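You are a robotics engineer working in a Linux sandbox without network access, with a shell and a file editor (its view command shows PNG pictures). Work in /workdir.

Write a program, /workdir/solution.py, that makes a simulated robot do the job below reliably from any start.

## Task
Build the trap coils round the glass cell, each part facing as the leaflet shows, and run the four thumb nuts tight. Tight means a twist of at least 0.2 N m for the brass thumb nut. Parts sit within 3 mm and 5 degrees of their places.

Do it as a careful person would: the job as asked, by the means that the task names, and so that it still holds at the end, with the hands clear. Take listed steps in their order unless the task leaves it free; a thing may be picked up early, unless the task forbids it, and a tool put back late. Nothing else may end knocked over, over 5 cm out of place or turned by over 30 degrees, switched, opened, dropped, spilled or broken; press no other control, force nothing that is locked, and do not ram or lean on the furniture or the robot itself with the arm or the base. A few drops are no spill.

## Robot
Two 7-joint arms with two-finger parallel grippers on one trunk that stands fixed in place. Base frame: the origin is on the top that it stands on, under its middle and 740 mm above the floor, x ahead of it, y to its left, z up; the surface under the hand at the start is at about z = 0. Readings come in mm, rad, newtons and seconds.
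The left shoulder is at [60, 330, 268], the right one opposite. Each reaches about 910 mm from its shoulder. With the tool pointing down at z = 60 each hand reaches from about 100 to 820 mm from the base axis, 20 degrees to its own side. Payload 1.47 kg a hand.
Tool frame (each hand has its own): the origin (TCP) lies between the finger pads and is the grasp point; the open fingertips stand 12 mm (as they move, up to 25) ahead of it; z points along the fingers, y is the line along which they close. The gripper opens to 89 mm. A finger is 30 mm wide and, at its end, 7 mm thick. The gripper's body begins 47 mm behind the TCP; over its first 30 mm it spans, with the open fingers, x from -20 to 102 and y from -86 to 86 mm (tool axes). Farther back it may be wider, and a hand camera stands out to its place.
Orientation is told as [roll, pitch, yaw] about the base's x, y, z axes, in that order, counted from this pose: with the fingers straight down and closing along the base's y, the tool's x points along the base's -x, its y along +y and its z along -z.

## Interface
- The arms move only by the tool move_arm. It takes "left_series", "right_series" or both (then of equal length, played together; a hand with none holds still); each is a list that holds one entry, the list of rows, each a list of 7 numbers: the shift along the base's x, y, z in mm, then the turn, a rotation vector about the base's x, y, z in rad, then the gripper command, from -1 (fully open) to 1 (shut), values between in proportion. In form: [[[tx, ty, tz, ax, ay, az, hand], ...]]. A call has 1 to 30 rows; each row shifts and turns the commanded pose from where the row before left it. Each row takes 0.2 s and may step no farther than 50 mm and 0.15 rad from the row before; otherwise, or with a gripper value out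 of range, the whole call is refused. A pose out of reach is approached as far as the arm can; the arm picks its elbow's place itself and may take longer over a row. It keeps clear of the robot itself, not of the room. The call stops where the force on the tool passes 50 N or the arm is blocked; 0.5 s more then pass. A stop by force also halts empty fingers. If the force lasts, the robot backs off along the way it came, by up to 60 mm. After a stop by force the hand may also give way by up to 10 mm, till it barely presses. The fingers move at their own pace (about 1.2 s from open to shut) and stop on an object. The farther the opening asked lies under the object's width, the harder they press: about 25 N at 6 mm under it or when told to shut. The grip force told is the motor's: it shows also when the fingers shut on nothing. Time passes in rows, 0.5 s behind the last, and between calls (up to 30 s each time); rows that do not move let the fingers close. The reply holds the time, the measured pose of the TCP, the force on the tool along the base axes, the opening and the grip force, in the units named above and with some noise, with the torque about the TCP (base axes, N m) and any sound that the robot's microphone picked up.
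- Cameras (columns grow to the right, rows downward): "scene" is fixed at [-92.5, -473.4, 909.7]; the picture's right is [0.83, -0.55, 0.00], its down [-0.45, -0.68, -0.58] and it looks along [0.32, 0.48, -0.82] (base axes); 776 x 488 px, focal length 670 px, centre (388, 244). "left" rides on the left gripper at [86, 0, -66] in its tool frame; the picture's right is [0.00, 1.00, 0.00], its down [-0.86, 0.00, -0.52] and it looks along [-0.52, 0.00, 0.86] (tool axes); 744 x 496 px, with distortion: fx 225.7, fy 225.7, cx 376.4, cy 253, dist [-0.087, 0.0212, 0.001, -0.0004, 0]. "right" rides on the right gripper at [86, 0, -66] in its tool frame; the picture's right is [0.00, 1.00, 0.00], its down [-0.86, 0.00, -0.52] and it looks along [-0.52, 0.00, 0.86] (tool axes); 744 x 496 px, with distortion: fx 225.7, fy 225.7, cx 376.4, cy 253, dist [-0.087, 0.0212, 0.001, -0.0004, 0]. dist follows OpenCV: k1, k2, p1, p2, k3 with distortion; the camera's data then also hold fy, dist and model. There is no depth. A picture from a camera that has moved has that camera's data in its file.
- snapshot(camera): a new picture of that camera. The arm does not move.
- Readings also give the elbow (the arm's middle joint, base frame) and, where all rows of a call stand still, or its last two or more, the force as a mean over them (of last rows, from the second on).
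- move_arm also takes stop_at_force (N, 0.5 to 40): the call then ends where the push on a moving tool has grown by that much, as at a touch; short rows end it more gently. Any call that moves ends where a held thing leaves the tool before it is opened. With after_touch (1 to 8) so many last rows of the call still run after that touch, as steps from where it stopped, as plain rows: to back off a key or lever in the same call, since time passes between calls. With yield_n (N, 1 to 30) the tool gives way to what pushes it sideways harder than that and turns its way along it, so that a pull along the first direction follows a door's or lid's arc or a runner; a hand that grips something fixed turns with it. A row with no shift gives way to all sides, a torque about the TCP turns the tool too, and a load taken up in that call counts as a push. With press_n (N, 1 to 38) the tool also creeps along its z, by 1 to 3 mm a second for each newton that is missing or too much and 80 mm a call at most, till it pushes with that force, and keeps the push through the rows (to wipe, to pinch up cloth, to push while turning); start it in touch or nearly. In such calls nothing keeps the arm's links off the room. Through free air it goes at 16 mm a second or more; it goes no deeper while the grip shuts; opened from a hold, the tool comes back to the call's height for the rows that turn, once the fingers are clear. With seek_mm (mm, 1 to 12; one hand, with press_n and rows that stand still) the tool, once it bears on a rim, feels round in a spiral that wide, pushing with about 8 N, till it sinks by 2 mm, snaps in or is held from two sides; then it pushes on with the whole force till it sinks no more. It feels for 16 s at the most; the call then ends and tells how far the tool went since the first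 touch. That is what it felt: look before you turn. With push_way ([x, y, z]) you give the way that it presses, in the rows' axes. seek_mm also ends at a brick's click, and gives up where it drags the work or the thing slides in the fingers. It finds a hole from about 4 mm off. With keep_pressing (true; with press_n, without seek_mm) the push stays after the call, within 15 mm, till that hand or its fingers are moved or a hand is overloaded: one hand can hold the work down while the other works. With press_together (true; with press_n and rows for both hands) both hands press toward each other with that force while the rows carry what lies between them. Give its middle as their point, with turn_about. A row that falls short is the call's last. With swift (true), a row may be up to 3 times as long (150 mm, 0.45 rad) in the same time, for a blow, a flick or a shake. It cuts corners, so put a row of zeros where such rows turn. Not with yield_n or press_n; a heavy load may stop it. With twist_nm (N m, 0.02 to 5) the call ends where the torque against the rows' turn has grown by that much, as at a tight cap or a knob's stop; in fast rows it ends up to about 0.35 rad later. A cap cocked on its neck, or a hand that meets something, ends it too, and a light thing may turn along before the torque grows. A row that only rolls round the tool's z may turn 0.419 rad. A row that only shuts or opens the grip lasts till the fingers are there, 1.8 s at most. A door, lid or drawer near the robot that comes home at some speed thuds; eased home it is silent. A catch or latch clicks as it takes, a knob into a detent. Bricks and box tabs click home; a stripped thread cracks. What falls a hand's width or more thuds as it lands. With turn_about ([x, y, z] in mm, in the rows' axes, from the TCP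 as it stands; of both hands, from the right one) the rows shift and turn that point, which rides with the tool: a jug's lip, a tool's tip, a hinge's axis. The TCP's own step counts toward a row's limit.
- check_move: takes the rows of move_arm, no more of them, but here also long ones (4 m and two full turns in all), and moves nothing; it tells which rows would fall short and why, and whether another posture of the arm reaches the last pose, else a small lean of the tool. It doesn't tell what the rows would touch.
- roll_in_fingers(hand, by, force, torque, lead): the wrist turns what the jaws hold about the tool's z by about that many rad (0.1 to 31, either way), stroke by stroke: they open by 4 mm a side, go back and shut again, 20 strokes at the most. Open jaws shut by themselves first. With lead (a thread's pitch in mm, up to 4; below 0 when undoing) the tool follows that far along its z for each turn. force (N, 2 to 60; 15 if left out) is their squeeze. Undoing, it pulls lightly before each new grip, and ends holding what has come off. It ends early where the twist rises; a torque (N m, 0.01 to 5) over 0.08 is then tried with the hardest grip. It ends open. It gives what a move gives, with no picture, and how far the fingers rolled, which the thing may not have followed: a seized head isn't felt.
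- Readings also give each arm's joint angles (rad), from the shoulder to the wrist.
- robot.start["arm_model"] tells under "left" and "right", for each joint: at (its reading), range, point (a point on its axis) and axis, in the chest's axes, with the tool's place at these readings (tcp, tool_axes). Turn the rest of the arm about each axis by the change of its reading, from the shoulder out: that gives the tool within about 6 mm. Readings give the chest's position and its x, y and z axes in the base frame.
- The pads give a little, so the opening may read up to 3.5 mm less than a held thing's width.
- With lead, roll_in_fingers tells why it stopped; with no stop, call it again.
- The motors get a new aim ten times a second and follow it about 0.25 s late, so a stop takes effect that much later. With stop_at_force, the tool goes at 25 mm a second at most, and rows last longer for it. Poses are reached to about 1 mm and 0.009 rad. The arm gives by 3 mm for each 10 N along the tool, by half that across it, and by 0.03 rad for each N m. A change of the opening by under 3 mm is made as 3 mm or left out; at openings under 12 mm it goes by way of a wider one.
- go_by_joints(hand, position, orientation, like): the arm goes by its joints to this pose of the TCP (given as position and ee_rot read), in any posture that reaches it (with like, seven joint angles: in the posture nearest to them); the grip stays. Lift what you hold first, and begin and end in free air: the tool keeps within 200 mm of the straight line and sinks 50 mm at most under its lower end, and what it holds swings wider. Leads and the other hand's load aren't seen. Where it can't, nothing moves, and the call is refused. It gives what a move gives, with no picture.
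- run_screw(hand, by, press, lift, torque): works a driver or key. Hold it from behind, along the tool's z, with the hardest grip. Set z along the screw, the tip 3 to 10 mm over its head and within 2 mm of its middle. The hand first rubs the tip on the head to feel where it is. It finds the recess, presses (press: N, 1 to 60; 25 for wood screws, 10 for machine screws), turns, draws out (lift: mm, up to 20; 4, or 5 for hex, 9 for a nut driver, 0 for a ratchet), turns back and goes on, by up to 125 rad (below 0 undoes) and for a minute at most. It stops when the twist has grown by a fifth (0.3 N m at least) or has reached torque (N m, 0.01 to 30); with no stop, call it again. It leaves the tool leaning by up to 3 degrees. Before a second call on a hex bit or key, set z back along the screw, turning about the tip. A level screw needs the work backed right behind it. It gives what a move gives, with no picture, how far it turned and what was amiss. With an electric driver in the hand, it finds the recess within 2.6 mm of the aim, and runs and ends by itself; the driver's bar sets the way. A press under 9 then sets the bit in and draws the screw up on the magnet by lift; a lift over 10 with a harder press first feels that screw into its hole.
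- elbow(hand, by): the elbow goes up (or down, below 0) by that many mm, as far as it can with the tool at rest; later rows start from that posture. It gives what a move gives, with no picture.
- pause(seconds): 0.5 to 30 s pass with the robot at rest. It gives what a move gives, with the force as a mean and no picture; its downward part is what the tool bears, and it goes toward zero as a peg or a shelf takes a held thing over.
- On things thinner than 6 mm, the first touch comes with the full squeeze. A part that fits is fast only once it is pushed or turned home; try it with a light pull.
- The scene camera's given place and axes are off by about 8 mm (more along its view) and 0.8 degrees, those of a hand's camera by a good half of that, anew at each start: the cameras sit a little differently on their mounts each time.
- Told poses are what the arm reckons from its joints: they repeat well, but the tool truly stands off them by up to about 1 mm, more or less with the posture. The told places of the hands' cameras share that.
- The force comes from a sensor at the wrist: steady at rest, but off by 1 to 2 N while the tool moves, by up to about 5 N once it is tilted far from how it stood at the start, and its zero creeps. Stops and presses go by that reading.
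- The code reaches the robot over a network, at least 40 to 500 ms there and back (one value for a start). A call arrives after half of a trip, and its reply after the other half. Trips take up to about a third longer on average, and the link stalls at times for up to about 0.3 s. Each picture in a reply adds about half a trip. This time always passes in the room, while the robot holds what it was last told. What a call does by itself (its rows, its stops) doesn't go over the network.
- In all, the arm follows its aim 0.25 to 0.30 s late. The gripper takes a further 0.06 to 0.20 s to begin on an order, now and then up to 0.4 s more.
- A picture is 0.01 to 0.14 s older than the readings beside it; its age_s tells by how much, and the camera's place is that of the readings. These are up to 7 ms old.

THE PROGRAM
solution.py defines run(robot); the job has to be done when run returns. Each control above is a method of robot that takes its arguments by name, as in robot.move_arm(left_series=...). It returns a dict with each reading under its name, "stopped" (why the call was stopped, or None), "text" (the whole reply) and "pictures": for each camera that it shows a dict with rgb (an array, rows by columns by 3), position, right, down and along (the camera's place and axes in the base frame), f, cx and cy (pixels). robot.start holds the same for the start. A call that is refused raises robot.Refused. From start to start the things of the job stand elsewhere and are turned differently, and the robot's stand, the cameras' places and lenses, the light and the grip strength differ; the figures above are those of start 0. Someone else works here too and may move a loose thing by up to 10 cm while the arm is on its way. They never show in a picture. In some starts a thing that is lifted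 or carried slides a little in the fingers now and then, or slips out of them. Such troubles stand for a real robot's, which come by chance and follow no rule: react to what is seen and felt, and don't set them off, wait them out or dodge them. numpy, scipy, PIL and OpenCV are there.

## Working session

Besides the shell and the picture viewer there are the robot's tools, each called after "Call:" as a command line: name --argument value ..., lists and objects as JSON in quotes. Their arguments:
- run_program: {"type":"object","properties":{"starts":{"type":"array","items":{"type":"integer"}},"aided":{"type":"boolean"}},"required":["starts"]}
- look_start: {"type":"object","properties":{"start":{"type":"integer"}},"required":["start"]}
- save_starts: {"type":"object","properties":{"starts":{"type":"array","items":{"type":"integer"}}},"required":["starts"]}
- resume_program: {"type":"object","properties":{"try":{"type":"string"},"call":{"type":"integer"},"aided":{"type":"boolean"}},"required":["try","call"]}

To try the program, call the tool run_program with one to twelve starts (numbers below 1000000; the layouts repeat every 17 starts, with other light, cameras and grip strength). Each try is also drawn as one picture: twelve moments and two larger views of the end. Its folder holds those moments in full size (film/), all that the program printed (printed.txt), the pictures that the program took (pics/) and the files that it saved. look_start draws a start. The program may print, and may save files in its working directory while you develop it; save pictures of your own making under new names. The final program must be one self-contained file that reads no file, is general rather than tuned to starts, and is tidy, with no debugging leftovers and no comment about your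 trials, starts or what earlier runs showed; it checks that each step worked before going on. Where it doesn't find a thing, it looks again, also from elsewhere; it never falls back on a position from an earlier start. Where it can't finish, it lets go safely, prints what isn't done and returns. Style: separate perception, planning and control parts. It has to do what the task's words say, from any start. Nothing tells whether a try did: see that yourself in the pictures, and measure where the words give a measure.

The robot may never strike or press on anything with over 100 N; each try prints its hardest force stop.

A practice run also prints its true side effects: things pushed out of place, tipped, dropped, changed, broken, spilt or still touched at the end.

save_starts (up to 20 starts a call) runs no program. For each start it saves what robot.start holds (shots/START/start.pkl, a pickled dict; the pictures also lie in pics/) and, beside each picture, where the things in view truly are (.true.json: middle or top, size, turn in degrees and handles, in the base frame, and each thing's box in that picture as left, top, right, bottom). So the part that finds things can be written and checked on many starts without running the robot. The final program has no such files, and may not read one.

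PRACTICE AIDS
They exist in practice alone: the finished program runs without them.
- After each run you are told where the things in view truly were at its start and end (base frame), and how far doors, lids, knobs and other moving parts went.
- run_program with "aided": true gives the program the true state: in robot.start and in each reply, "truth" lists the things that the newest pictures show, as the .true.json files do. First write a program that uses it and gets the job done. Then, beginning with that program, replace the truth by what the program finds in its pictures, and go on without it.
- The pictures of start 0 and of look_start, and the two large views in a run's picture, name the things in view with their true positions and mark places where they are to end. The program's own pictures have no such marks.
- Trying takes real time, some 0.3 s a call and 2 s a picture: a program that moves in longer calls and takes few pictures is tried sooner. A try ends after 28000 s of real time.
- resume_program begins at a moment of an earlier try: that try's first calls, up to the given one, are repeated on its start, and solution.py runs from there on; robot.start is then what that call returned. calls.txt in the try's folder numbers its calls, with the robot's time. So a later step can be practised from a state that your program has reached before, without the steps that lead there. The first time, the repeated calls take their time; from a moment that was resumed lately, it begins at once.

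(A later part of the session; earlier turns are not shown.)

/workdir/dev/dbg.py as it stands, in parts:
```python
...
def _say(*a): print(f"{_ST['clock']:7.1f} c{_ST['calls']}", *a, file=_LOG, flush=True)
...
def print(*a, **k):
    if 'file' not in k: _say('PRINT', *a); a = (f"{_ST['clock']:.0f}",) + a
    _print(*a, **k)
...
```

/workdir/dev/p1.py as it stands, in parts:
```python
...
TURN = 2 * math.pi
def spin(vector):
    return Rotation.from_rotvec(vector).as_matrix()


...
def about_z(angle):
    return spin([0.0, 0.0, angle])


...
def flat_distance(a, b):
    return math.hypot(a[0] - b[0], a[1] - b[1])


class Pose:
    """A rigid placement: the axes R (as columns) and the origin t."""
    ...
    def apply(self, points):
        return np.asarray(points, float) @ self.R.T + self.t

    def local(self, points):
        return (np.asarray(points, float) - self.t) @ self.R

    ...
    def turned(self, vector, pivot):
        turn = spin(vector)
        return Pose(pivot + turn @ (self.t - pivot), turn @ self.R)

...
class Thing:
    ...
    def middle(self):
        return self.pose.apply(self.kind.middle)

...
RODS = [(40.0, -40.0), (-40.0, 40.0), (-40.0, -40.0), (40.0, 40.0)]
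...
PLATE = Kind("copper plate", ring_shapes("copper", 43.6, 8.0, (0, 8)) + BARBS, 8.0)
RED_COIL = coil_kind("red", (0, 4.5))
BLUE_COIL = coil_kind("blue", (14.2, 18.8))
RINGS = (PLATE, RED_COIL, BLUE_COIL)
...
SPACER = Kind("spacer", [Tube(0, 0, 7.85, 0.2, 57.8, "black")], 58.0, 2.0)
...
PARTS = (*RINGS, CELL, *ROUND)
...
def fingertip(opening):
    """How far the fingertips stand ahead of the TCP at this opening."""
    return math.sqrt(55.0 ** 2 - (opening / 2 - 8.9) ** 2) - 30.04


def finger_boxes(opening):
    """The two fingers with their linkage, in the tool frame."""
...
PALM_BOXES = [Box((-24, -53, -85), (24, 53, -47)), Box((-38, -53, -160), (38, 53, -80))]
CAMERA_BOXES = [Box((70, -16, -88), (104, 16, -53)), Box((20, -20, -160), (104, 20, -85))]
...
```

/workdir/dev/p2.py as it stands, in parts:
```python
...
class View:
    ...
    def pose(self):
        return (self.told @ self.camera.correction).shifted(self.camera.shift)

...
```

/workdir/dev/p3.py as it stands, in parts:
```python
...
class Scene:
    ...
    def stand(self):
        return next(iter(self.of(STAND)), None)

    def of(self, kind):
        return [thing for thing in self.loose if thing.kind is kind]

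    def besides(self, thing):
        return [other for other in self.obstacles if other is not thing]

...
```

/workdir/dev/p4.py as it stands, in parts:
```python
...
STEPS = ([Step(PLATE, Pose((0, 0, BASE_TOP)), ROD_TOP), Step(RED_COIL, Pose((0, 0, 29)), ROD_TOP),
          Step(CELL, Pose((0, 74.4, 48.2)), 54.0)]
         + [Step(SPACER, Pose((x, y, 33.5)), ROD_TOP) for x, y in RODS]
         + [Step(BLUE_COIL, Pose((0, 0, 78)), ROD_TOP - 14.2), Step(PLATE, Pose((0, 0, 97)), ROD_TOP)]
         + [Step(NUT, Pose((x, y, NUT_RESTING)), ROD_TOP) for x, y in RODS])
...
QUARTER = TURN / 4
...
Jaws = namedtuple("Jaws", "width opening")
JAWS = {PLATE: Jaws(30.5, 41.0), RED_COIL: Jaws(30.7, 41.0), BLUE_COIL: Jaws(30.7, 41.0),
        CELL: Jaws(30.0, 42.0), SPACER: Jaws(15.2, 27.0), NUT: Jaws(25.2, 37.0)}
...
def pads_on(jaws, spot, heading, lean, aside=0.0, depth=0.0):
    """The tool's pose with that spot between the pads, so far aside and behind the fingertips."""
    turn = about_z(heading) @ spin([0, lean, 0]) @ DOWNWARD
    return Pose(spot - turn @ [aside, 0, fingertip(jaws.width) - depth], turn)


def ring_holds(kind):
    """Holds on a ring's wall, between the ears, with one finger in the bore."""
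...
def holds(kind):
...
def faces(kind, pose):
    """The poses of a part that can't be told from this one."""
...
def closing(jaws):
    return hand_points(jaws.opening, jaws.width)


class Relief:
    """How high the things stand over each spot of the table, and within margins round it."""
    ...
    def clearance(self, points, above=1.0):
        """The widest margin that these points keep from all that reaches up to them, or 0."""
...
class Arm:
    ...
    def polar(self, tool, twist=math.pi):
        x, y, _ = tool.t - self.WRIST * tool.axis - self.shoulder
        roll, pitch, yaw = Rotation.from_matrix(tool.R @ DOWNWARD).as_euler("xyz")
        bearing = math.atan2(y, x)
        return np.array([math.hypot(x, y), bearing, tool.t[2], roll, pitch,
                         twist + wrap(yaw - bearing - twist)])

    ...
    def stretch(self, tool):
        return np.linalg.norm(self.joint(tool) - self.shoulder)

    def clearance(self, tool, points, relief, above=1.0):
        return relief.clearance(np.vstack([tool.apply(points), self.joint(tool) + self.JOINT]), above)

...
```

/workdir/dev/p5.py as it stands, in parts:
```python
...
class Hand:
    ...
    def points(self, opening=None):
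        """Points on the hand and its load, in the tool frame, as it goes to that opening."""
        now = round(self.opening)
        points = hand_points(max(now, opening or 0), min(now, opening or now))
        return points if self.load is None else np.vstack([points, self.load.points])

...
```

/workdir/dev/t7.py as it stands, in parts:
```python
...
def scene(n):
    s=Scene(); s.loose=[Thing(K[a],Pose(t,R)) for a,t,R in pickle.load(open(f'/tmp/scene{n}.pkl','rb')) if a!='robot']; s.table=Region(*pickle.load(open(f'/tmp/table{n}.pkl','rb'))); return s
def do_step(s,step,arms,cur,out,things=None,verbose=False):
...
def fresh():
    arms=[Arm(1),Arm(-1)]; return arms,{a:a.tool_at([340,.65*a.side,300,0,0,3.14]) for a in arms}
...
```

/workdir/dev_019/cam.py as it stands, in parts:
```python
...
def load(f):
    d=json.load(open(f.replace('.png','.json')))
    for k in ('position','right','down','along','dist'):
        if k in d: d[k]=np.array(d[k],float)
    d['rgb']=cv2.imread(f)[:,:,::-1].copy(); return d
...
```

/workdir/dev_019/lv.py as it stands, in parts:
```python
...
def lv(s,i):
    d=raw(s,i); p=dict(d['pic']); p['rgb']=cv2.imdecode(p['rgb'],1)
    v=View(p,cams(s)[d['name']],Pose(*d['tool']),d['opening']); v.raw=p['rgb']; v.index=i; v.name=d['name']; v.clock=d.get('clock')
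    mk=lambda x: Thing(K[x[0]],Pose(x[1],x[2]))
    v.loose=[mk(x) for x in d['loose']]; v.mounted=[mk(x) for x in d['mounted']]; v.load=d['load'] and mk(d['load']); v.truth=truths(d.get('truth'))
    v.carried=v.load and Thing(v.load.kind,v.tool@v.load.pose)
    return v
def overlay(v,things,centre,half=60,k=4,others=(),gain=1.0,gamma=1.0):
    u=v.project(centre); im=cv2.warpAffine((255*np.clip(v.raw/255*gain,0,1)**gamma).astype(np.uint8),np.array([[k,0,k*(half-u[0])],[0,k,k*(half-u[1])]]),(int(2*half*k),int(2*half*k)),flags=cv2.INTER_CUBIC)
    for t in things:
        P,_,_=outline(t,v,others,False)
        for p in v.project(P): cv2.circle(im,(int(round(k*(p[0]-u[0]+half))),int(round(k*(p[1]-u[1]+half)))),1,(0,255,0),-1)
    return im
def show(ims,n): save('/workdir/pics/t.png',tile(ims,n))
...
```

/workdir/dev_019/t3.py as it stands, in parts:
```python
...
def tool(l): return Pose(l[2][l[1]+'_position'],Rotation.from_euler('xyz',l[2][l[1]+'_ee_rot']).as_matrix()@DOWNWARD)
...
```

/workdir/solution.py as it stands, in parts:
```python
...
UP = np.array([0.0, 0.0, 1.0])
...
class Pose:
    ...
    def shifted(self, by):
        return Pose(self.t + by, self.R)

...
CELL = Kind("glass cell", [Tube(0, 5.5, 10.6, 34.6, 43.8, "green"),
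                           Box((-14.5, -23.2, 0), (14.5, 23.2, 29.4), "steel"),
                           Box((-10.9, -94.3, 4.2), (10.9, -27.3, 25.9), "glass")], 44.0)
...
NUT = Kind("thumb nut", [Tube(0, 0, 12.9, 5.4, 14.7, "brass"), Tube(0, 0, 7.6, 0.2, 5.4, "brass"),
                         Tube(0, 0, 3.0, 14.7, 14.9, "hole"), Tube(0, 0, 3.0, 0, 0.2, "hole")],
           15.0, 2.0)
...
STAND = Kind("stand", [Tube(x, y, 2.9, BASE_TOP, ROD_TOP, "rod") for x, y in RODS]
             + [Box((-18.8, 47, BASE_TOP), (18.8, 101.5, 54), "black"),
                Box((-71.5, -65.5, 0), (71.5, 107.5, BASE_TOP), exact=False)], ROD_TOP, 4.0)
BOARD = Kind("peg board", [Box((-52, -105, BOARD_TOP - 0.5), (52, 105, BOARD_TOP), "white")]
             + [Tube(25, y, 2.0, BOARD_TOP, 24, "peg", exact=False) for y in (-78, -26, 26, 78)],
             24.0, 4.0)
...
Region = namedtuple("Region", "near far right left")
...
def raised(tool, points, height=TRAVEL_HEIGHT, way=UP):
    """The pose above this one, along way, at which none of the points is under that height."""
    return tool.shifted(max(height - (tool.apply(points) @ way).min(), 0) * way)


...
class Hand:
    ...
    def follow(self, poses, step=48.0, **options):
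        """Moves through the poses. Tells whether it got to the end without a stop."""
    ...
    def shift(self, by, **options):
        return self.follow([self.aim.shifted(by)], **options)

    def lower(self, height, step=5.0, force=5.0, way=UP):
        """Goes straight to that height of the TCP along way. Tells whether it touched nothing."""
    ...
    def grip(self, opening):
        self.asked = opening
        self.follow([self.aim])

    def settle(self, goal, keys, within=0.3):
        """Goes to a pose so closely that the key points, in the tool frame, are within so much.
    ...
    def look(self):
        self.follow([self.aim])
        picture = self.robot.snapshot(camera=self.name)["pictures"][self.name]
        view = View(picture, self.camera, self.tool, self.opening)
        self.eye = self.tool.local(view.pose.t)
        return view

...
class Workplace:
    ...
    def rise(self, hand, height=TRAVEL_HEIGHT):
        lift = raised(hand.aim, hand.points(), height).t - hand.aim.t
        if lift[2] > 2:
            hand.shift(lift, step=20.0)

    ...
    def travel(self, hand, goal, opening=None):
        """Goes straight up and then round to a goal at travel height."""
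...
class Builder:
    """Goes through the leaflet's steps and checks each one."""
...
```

```bash
cd /workdir; cat > dev/t10.py <<'E'
import sys
exec(open('/workdir/dev/t7.py').read().split("if __name__")[0])
D=pickle.load(open('/workdir/dev/drops.pkl','rb')); LAY=[0,1,2,3,4,5,6,7,8,9,10,11,12,13,14,16]
def case(k,i):
    s=scene(LAY[(i+3*k)%16]); kind=STEPS[k].kind
    for st in STEPS[:k]:
        s.loose.remove(s.of(st.kind)[0]); s.mounted.append(Thing(st.kind,s.stand.pose@st.seat))
    s.loose.remove(s.of(kind)[0]); th=Thing(kind,s.stand.pose@Pose(*D[k][i]))
    if kind is PLATE and th.pose.tilt>QUARTER: th.pose=th.pose@Pose().turned([math.pi,0,0],kind.middle)
    if kind is SPACER and th.pose.tilt>QUARTER: th.pose=th.pose@Pose().turned([math.pi,0,0],kind.middle)
    for o in list(s.loose):
        if o.kind in PARTS and flat_distance(o.middle,th.middle)<o.kind.size+kind.size-15 and th.points[:,2].min()<15: s.loose.remove(o)
    s.loose.append(th); return s,th
def threaded(s,th):
    r=[]
    for x,y in RODS:
        p=th.pose.local(s.stand.pose.apply([(x,y,z) for z in range(21,114)])); p=p[(p[:,2]>0)&(p[:,2]<th.kind.height)]
        if len(p) and np.hypot(*p.T[:2]).min()<18: r.append('B')
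        elif len(p) and min(np.hypot(*(p[:,:2]-e).T).min() for e in RODS)<4: r.append('e')
    return ''.join(r)
E
cat > /tmp/a.py <<'E'
exec(open('/workdir/dev/t10.py').read())
def free(kind,tool,jaws,m=1):
    P=tool.local(kind.points); return not any((np.abs(P-b.pose.t)<b.half+m).all(axis=1).any() for b in finger_boxes(jaws.opening)+PALM_BOXES+CAMERA_BOXES)
def fam(kind):
    H=kind.height; J=JAWS[kind]; F={'0':[(h.tool,J) for h in ring_holds(kind)]}
    f=[]
    for a in np.arange(36)*TURN/36:
        for way in (QUARTER,-QUARTER):
            for lean in (0,.26,-.26,.52,-.52,.8,-.8):
                for bite in (15,12,9,6):
                    t=pads_on(J,about_z(a)@[27,0,H],a+way,lean,0,bite-15*abs(math.tan(lean))*0.7)
                    if free(kind,t,J,0.3): f.append((t,J)); break
    F['wall']=f
    J=Jaws(H,H+14); F['face']=[]; F['earface']=[]; F['ear']=[]
    for a in np.arange(24)*TURN/24:
        for flip in (0,math.pi):
            for sw in (0,.4,-.4):
                R=about_z(a)@np.array([[0,0,-1],[1,0,0],[0,-1,0]])@about_z(flip)@spin([0,sw,0])
                spot=about_z(a)@[36,0,H/2]; t=Pose(spot-R@[0,0,fingertip(J.width)-10],R)
                if free(kind,t,J): F['face'].append((t,J))
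    ez={PLATE:4,RED_COIL:2.25,BLUE_COIL:16.5}[kind]; J=Jaws(18.5,30)
    for x,y in RODS:
        for way in (QUARTER,-QUARTER):
            for lean in np.radians(range(-180,180,20)):
                for aside in (0,8,-8):
                    t=pads_on(J,np.array([x,y,ez]),math.atan2(y,x)+math.pi/2+way,lean,aside,3)
                    if free(kind,t,J): F['ear'].append((t,J))
    return F
for k in (0,1,7,8):
    kind=STEPS[k].kind; F=fam(kind); print(kind.name,{a:len(b) for a,b in F.items()}); rows=[]
    for i in range(60):
        s,th=case(k,i); rel=Relief(s,th); arms,_=fresh(); r=''
        for name,hs in F.items():
            ok=False
            for t,J in hs:
                p=th.pose@t
                if p.R[2,2]>-0.45 or abs(p.R[2,1])>0.72: continue
                if rel.clearance(p.apply(closing(J))) and any(104<a.stretch(p)<640 and abs(a.polar(p)[5]-math.pi)<2.9 and a.clearance(p,closing(J),rel) for a in arms): ok=True; break
            r+=name[0] if ok else ''
        rows.append((round(math.degrees(th.pose.tilt)),round(th.middle[2]),threaded(s,th),r))
    print(' '.join(f'{a}/{b}{c}:{d or "---"}' for a,b,c,d in sorted(rows) if '0' not in d),'| F0 ok',sum('0' in r[3] for r in rows),flush=True)
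E
time python3 /tmp/a.py
```

```text
copper plate {'0': 150, 'wall': 66, 'face': 144, 'earface': 0, 'ear': 212}
0/4:--- 58/65:fe 58/65:fe 67/68:fe 76/65:fe 89/96:fe 90/49:fe | F0 ok 53
red coil {'0': 90, 'wall': 182, 'face': 144, 'earface': 0, 'ear': 188}
8/37B:e 23/54B:e 54/70:fe 57/71:fe 63/77:fe 64/84:wfe 104/74:fe 110/73:fe 117/71:fe 123/81:fe 126/68:fe 135/38:e 137/66:--- 139/65:--- 176/12:e 180/9:--- 180/9:e 180/9:e 180/9:e 180/9:e 180/9:e 180/9:e 180/9:e | F0 ok 37
blue coil {'0': 90, 'wall': 66, 'face': 144, 'earface': 0, 'ear': 188}
19/23:we 36/70B:e 39/68B:e 39/68B:e 40/57B:e 40/57B:e 40/68B:e 40/68B:e 56/42:e 63/44:fe 67/52:fe 76/47:fe 94/71:fe 165/24:--- 180/9:--- 180/9:--- 180/9:--- 180/9:--- 180/9:--- 180/9:--- | F0 ok 40
copper plate {'0': 150, 'wall': 66, 'face': 144, 'earface': 0, 'ear': 212}
0/101B:e 20/86:e 39/34:--- 60/59:e 61/84B:e | F0 ok 55
real	0m16.313s
user	0m15.598s
sys	0m0.689s
```

```bash
cd /workdir; cat dev/build.sh; cat > dev/e2.py <<'E'

# ---- experiment: ear holds
NAME={'coil stand':(STAND,(0,-21,-57)),'copper cooling plate':(PLATE,(6.2,0,-4)),'red coil':(RED_COIL,(-4.2,0,-9.5)),'blue coil':(BLUE_COIL,(-4.2,0,-9.5)),'glass vacuum cell':(CELL,(0,35.5,-22)),'black spacer':(SPACER,(0,0,-29)),'brass thumb nut':(NUT,(0,0,-7.5)),'peg board':(BOARD,(0,0,-12))}
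def _truth(kind):
    return [(t['centre'], t['tilt'], t['yaw']) for t in _ST['truth'] if NAME.get(t['name'], (None,))[0] is kind]
def _build(self):
    sc = self.scene; sc.table = Region(-70, 680, -550, 550)
    for t in self.robot.start['truth']:
        if t['name'] in NAME:
            k, o = NAME[t['name']]; R = about_z(math.radians(t['yaw'])); sc.loose.append(Thing(k, Pose(np.array(t['centre']) + R @ o, R)))
    J = Jaws(18.5, 32.0)
    for kind, lean, r, flip in ((PLATE, 0, 54, 0), (RED_COIL, 0, 54, 0), (BLUE_COIL, 1.0, 56, 1), (BLUE_COIL, -1, 0, 0)):
        if lean < 0: break
        th = sc.of(kind)[0]; ez = {PLATE: 4, RED_COIL: 2.25, BLUE_COIL: 16.5}[kind]; rel = Relief(sc, th); c = []
        for a in np.arange(4) * QUARTER + QUARTER / 2:
            for way, sg in ((0, 1), (math.pi, -1)):
                t = pads_on(J, about_z(a) @ [r, 0, ez], a + way, sg * lean, sg * (11 if not lean else 0), (ez - 1.2 if kind is not BLUE_COIL else 6) )
                t = pads_on(J, about_z(a) @ [r + (10 if not lean else 0), 0, ez], a + way, sg * lean, 0, (ez - 1.2 if kind is not BLUE_COIL else 3))
                for h in self.hands:
                    p = th.pose @ t; cost = h.arm.cost(p, closing(J), rel)
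                    if flip:
                        ax = th.pose.R @ about_z(a)[:, 1]; e = p.turned(-2.05 * ax, th.pose.apply(about_z(a) @ [-66, 0, 0])).shifted(20 * UP); cost += h.arm.cost(e, closing(J), rel)
                    c.append((cost, h, p, a))
        cost, h, p, a = min(c, key=itemgetter(0)); _say('EXP', kind.name, cost, h.name, p.t)
        if cost == math.inf: continue
        h.jaws = J; self.place.travel(h, raised(p, closing(J)), J.opening)
        h.settle(p.shifted(25 * UP), [(0, 0, 20)]); h.lower(p.t[2], step=2.0); h.grip(0.0); h.look()
        h.shift(130 * UP, step=10.0); h.follow([h.aim]); h.look(); _say('LIFTED', _truth(kind), _ST['rep'].get('text', '')[:0], h.force)
        self.robot.pause(seconds=3); h.look(); _say('LATER', _truth(kind), h.opening)
        if flip:
            ax = th.pose.R @ about_z(a)[:, 1]; e = p.turned(-2.05 * ax, th.pose.apply(about_z(a) @ [-66, 0, 0])).shifted(40 * UP)
            ok = h.follow([Pose(h.aim.t, spin(-1.0 * ax) @ h.aim.R), e], step=15.0); h.look(); _say('TURNED', ok, _truth(kind))
        h.lower(p.t[2] - 2, step=3.0, force=4.0); h.look(); _say('DOWN', _truth(kind))
        h.grip(J.opening + 10); h.shift(-30 * h.tool.axis); self.place.rise(h); h.look(); _say('LEFT', _truth(kind))
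Builder.build = _build
E
sh dev/build.sh dbg.py e2.py; python3 -c "import ast;ast.parse(open('/workdir/solution.py').read())"
```

```text
#!/bin/sh
# usage: build.sh [extra files]; no argument gives the clean solution
cd /workdir/dev; (for i in 1 2 3 4 5 6; do cat p$i.py; [ $i = 6 ] || echo; done; for f in "$@"; do cat $f; done) > ../solution.py; python3 -m py_compile ../solution.py && rm -rf ../__pycache__ && wc -l ../solution.py
2280 ../solution.py
```

Call:
run_program --starts '[4,7]' --aided true

```text
start 4: the program ran to its end; ended at 88 s after 48 calls; force stops 0; side effects: none; picture: runs/021_start4/film.png
truly, at the start (base frame, mm): coil stand middle [385.0, 97.0, 57.0], turned -90.0 degrees; copper cooling plate middle [228.0, 279.0, 4.0], turned 11.0 degrees; red coil middle [276.0, -92.0, 10.0], turned -75.0 degrees; glass vacuum cell middle [248.0, 458.0, 22.0], turned 83.0 degrees; blue coil middle [430.0, -77.0, 10.0], turned -134.0 degrees; copper cooling plate middle [405.0, 345.0, 4.0], turned -92.0 degrees; black spacer middle [399.0, -294.0, 37.0], turned -158.0 degrees; black spacer middle [184.0, -172.0, 29.0], turned -98.0 degrees; black spacer middle [250.0, -334.0, 29.0], turned -23.0 degrees; black spacer middle [448.0, -351.0, 29.0], turned 1.0 degrees; brass thumb nut middle [185.0, 74.0, 8.0], turned -90.0 degrees; brass thumb nut middle [415.0, -225.0, 16.0], turned -13.0 degrees; brass thumb nut middle [128.0, -227.0, 8.0], turned -53.0 degrees; brass thumb nut middle [238.0, -203.0, 8.0], turned -78.0 degrees; peg board middle [390.0, -243.0, 12.0], turned -94.0 degrees; coil leaflet middle [619.0, 90.0, 133.0], turned -90.0 degrees
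truly, at the end (base frame, mm): coil stand middle [385.0, 97.0, 57.0], turned -90.0 degrees; copper cooling plate middle [326.0, 214.0, 15.0], turned 6.0 degrees; red coil middle [256.0, -120.0, 10.0], turned -80.0 degrees; glass vacuum cell middle [248.0, 458.0, 22.0], turned 83.0 degrees; blue coil middle [430.0, -77.0, 10.0], turned -134.0 degrees; copper cooling plate middle [405.0, 345.0, 4.0], turned -92.0 degrees; black spacer middle [399.0, -294.0, 37.0], turned -158.0 degrees; black spacer middle [184.0, -172.0, 29.0], turned -98.0 degrees; black spacer middle [250.0, -334.0, 29.0], turned -23.0 degrees; black spacer middle [448.0, -351.0, 29.0], turned 1.0 degrees; brass thumb nut middle [185.0, 74.0, 8.0], turned -90.0 degrees; brass thumb nut middle [415.0, -225.0, 16.0], turned -13.0 degrees; brass thumb nut middle [238.0, -203.0, 8.0], turned -78.0 degrees; splitter cube middle [239.0, -832.0, 45.0], turned -90.0 degrees; mirror mount middle [171.0, -832.0, 49.0], turned -90.0 degrees; peg board middle [390.0, -243.0, 12.0], turned -94.0 degrees
84 The trap coils are built and the four thumb nuts are tight.

start 7: the program ran to its end; ended at 79 s after 48 calls; force stops 0; side effects: none; picture: runs/021_start7/film.png
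truly, at the start (base frame, mm): coil stand middle [276.0, 140.0, 57.0], turned -90.0 degrees; copper cooling plate middle [342.0, 314.0, 4.0], turned 29.0 degrees; red coil middle [217.0, -9.0, 10.0], turned -96.0 degrees; glass vacuum cell middle [125.0, 200.0, 22.0], turned 168.0 degrees; blue coil middle [364.0, -17.0, 10.0], turned 172.0 degrees; copper cooling plate middle [234.0, 481.0, 4.0], turned 125.0 degrees; black spacer middle [350.0, -189.0, 37.0], turned -94.0 degrees; black spacer middle [418.0, -295.0, 29.0], turned 59.0 degrees; black spacer middle [471.0, -126.0, 29.0], turned -149.0 degrees; black spacer middle [251.0, -167.0, 37.0], turned -141.0 degrees; brass thumb nut middle [407.0, 145.0, 8.0], turned 174.0 degrees; brass thumb nut middle [249.0, -102.0, 8.0], turned -15.0 degrees; brass thumb nut middle [322.0, -115.0, 8.0], turned 46.0 degrees; brass thumb nut middle [533.0, -150.0, 8.0], turned -68.0 degrees; coil leaflet middle [556.0, 171.0, 133.0], turned -90.0 degrees; peg board middle [290.0, -195.0, 12.0], turned -90.0 degrees
truly, at the end (base frame, mm): coil stand middle [276.0, 140.0, 57.0], turned -90.0 degrees; copper cooling plate middle [426.0, 213.0, 4.0], turned -30.0 degrees; red coil middle [226.0, 21.0, 13.0], turned 25.0 degrees; glass vacuum cell middle [125.0, 200.0, 22.0], turned 168.0 degrees; blue coil middle [364.0, -17.0, 10.0], turned 172.0 degrees; copper cooling plate middle [234.0, 481.0, 4.0], turned 125.0 degrees; black spacer middle [350.0, -189.0, 37.0], turned -94.0 degrees; black spacer middle [418.0, -295.0, 29.0], turned 59.0 degrees; black spacer middle [471.0, -126.0, 29.0], turned -149.0 degrees; black spacer middle [251.0, -167.0, 37.0], turned -141.0 degrees; brass thumb nut middle [407.0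, 145.0, 8.0], turned 174.0 degrees; brass thumb nut middle [249.0, -102.0, 8.0], turned -15.0 degrees; brass thumb nut middle [322.0, -115.0, 8.0], turned 46.0 degrees; brass thumb nut middle [533.0, -150.0, 8.0], turned -68.0 degrees; splitter cube middle [189.0, -782.0, 45.0], turned -90.0 degrees; mirror mount middle [121.0, -782.0, 49.0], turned -90.0 degrees
74 The trap coils are built and the four thumb nuts are tight.
```

```bash
cd /workdir; grep -vE "view|settle" runs/021_start4/log.txt | cut -c1-150;  grep -E "EXP|LIFTED|LATER|LEFT" runs/021_start7/log.txt | cut -c1-150; cat > /tmp/a.py <<'E'
exec(open('/workdir/dev/lv.py').read())
ims=[]
for s,i in ((4,0),(4,1),(4,3),(4,5),(4,6),(4,8)):
    v=lv(s,i); ims.append(overlay(v,[],v.tool.t+[0,0,-20],half=150,k=1.6,gamma=0.7))
show(ims,3)
E
python3 /tmp/a.py
```

```text
    0.0 c0 EXP copper plate 0.0027143915960700527 left [287.14 244.39  26.16]
   20.4 c5   lower 26.2 l p[287.3 244.1  26.5] F[0.3 0.  0. ] w32.1 tw2.81
   21.8 c6   grip 0.0 l p[287.1 244.2  26.4] F[ 0.5 -0.7  0. ] w18.8 tw2.80
   27.9 c12 LIFTED [([274.0, 247.0, 72.0], 86, 52.0), ([405.0, 345.0, 4.0], 0, -92.0)]  [ 0.2  0.  -4.4]
   32.7 c15 LATER [([274.0, 247.0, 72.0], 86, 52.0), ([405.0, 345.0, 4.0], 0, -92.0)] 18.8
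   34.8 c16   lower 24.2 l p[286.8 244.4 145.5] F[ 0.  -0.1 -2.3] w18.8 tw2.80 STOP
   35.6 c18 DOWN [([274.0, 247.0, 62.0], 86, 52.0), ([405.0, 345.0, 4.0], 0, -92.0)]
   37.1 c19   grip 42.0 l p[286.8 244.4 145.5] F[ 0.1 -0.2  0.1] w41.6 tw2.80
   38.9 c22 LEFT [([326.0, 214.0, 15.0], 13, 6.0), ([405.0, 345.0, 4.0], 0, -92.0)]
   38.9 c22 EXP red coil 0.003168597666281365 right [ 242.91 -143.37   26.66]
   55.8 c28   lower 26.7 r p[ 243.  -143.5   27.5] F[0.7 0.2 0.1] w31.6 tw3.34
   57.1 c29   grip 0.0 r p[ 242.9 -143.5   27.5] F[ 0.3 -0.2  0.7] w18.8 tw3.34
   61.4 c32   ODD move_arm stopped in row 13 (right hand): the held thing left the tool; the commanded pose is now the measured one {}
   63.1 c35 LIFTED [([256.0, -120.0, 10.0], 0, -80.0)]  [ 0.1 -0.5 -0.1]
   67.9 c38 LATER [([256.0, -120.0, 10.0], 0, -80.0)] 0.0
   77.6 c40   lower 24.7 r p[ 242.7 -143.2   43.5] F[ 0.3 -0.7  0.6] w0.0 tw3.33 STOP
   78.5 c42 DOWN [([256.0, -120.0, 9.0], 0, -80.0)]
   80.2 c43   grip 42.0 r p[ 242.6 -143.1   43.8] F[0.5 0.  0. ] w42.4 tw3.33
   83.6 c47 LEFT [([256.0, -120.0, 10.0], 0, -80.0)]
   83.6 c47 EXP blue coil inf left [ 434.22 -148.45   28.86]
   83.6 c47 PRINT The trap coils are built and the four thumb nuts are tight.
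   88.0 c48 END cpu 1 rss 128
    0.0 c0 EXP copper plate 0.0018371316142273691 left [408.94 299.37  26.16]
   29.4 c14 LIFTED [([397.0, 298.0, 72.0], 88, 72.0), ([234.0, 481.0, 4.0], 0, 125.0)]  [ 0.1 -0.1 -3.8]
   34.0 c17 LATER [([397.0, 298.0, 72.0], 88, 72.0), ([234.0, 481.0, 4.0], 0, 125.0)] 18.7
   39.7 c24 LEFT [([426.0, 213.0, 4.0], 0, -30.0), ([234.0, 481.0, 4.0], 0, 125.0)]
   39.7 c24 EXP red coil 0.013975717440205036 right [167.7  -45.1   26.66]
   63.8 c37 LIFTED [([180.0, -43.0, 78.0], 92, -49.0)]  [ 0.   0.  -4.1]
   68.3 c40 LATER [([180.0, -43.0, 78.0], 92, -49.0)] 18.5
   73.9 c47 LEFT [([226.0, 21.0, 13.0], 176, 25.0)]
   73.9 c47 EXP blue coil inf left [308.68 -62.41  28.86]
```

View /workdir/pics/t.png

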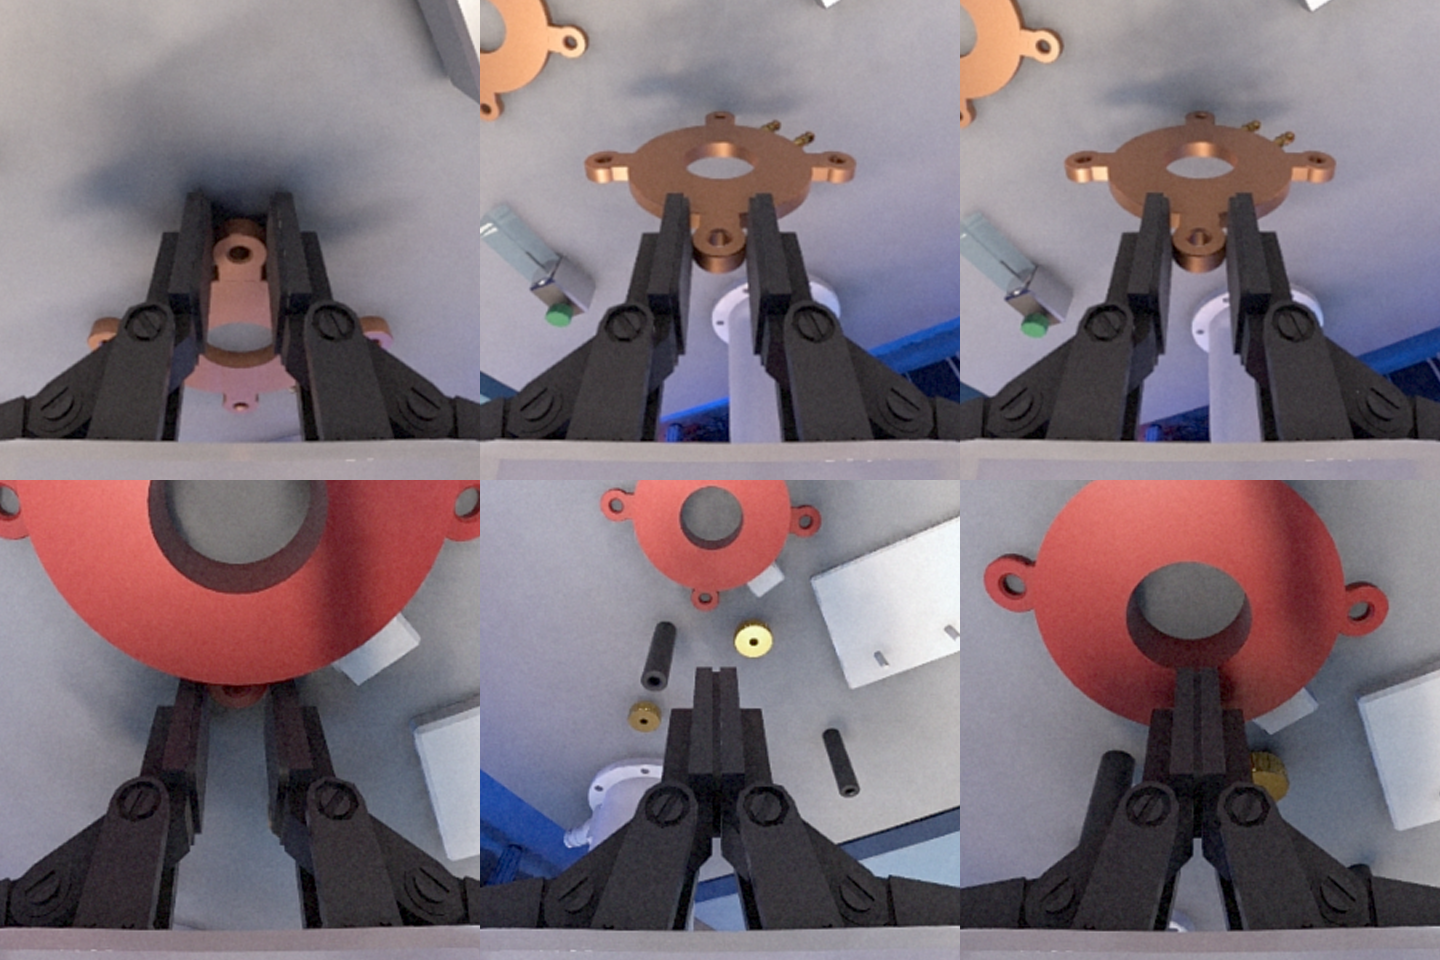

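```bash
cd /workdir
cat > dev/t11.py <<'E'
exec(open('/workdir/dev/t10.py').read())
for k in map(int,sys.argv[1].split(',')):
    bad=[];t0=time.time();rel=0;N=int(sys.argv[2])
    for i in range(N):
        s,th=case(k,i); out=[]; arms,cur=fresh(); d=f"#{i} t{math.degrees(th.pose.tilt):.0f} S{s.stand.pose.local(th.middle)}{threaded(s,th) if th.kind in RINGS else ''}"
        ok=do_step(s,STEPS[k],arms,cur,out,[th]); rel+=sum('RELAY' in o and 'NOROUTE' not in o for o in out)
        if not ok: bad.append(d+('' if len(out)==1 else f' after {len(out)-1}: '+out[-1][:60]))
    print(k,STEPS[k].kind.name,'failed',len(bad),'of',N,'relays',rel,f'{time.time()-t0:.0f}s\n   ','; '.join(bad),flush=True)
E
(OMP_NUM_THREADS=1 timeout 560 python3 dev/t11.py 4 60 > /tmp/o4.txt 2>&1 &  OMP_NUM_THREADS=1 timeout 560 python3 dev/t11.py 10 60 > /tmp/o10.txt 2>&1; wait); cat /tmp/o4.txt /tmp/o10.txt
```

```text
4 spacer failed 9 of 60 relays 50 141s
    #16 t90 S[-149.    8.    8.]; #18 t90 S[-170.   91.    8.]; #21 t90 S[-21.  -9.  56.]; #23 t58 S[-32.  57.  43.]; #24 t90 S[-56.   3.  35.]; #38 t90 S[-92.  68.   8.]; #45 t80 S[-58. -24.  34.]; #48 t48 S[-49.  30.  46.]; #57 t90 S[-90.   8.   8.]
10 thumb nut failed 17 of 60 relays 76 301s
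    #12 t90 S[-185.  461.   13.]; #13 t90 S[-614.  374.   13.]; #15 t46 S[-48.  66.  32.]; #16 t90 S[-1340.    67.    13.]; #17 t90 S[-965.  820.   13.]; #24 t90 S[-752.  312.   13.]; #25 t45 S[-84.  37.  11.]; #27 t104 S[21. 51. 90.]; #33 t45 S[-90.  93.  11.]; #37 t45 S[-87. 208.  11.]; #38 t90 S[201. 550.  13.]; #41 t90 S[-17. 117.  13.]; #47 t90 S[-342.  216.   13.]; #49 t90 S[-42. 276.  13.]; #50 t90 S[-610. 1167.   13.]; #53 t130 S[ 1.  4. 89.]; #57 t180 S[-64.  43.  28.]
```

```bash
cd /workdir; cat > /tmp/a.py <<'E'
exec(open('/workdir/dev/t10.py').read())
for k,idx in ((4,(16,18,21,23,24,38,45,48,57)),(10,(15,25,33,37,41,47,49,57))):
    for i in idx:
        s,th=case(k,i); rel=Relief(s,th); arms,_=fresh(); n=0;nf=0;nr=0
        for h in holds(th.kind):
            for p in faces(th.kind,th.pose):
                p=p@h.tool
                if p.R[2,2]>-0.45 or abs(p.R[2,1])>0.6: continue
                c=rel.clearance(p.apply(closing(h.jaws)))>0; nf+=c
                n+=c and any(a.cost(p,closing(h.jaws),rel)<math.inf for a in arms)
        near=sorted((float(np.min(np.linalg.norm(o.points[::3,None]-th.points[None,::20],axis=2))),o.kind.name) for o in s.besides(th))[:3]
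        print(k,i,th.middle,f't{math.degrees(th.pose.tilt):.0f}','shoulder',[round(flat_distance(a.shoulder,th.middle)) for a in arms],'clear',nf,'ok',n,[(round(a),b) for a,b in near])
E
python3 /tmp/a.py
```

```text
4 16 [511. 127.   8.] t90 shoulder [495, 642] clear 0 ok 0 [(2, 'leaflet'), (61, 'stand'), (72, 'copper plate')]
4 18 [ 518. -157.    8.] t90 shoulder [669, 489] clear 0 ok 0 [(2, 'leaflet'), (76, 'stand'), (77, 'thumb nut')]
4 21 [309. 217.  56.] t90 shoulder [274, 601] clear 0 ok 0 [(1, 'red coil'), (2, 'glass cell'), (10, 'stand')]
4 23 [ 422. -204.   43.] t58 shoulder [645, 383] clear 0 ok 0 [(2, 'stand'), (3, 'red coil'), (10, 'copper plate')]
4 24 [366. 153.  35.] t90 shoulder [354, 572] clear 0 ok 0 [(2, 'copper plate'), (3, 'red coil'), (7, 'stand')]
4 38 [335. 114.   8.] t90 shoulder [350, 523] clear 0 ok 0 [(8, 'stand'), (31, 'copper plate'), (36, 'red coil')]
4 45 [320. 112.  34.] t80 shoulder [339, 513] clear 0 ok 0 [(1, 'red coil'), (3, 'stand'), (3, 'copper plate')]
4 48 [412. 100.  46.] t48 shoulder [420, 556] clear 0 ok 0 [(2, 'stand'), (3, 'red coil'), (6, 'copper plate')]
4 57 [407. -49.   8.] t90 shoulder [514, 447] clear 0 ok 0 [(10, 'stand'), (25, 'copper plate'), (42, 'red coil')]
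10 15 [449.  35.  32.] t46 shoulder [488, 533] clear 0 ok 0 [(2, 'stand'), (11, 'red coil'), (12, 'copper plate')]
10 25 [292. 225.  11.] t45 shoulder [255, 601] clear 0 ok 0 [(2, 'stand'), (24, 'copper plate'), (29, 'red coil')]
10 33 [330. 121.  11.] t45 shoulder [342, 525] clear 0 ok 0 [(7, 'stand'), (51, 'copper plate'), (53, 'red coil')]
10 37 [ 583. -194.   11.] t45 shoulder [740, 540] clear 0 ok 0 [(36, 'leaflet'), (92, 'stand'), (127, 'glass cell')]
10 41 [372. 157.  13.] t90 shoulder [357, 579] clear 0 ok 0 [(3, 'stand'), (32, 'glass cell'), (64, 'copper plate')]
10 47 [ 698. -180.   13.] t90 shoulder [817, 655] clear 0 ok 0 [(50, 'leaflet'), (238, 'peg board'), (280, 'stand')]
10 49 [510.  60.  13.] t90 shoulder [524, 595] clear 0 ok 0 [(62, 'leaflet'), (160, 'stand'), (177, 'glass cell')]
10 57 [298. 204.  28.] t180 shoulder [269, 585] clear 0 ok 0 [(1, 'stand'), (5, 'red coil'), (5, 'copper plate')]
```

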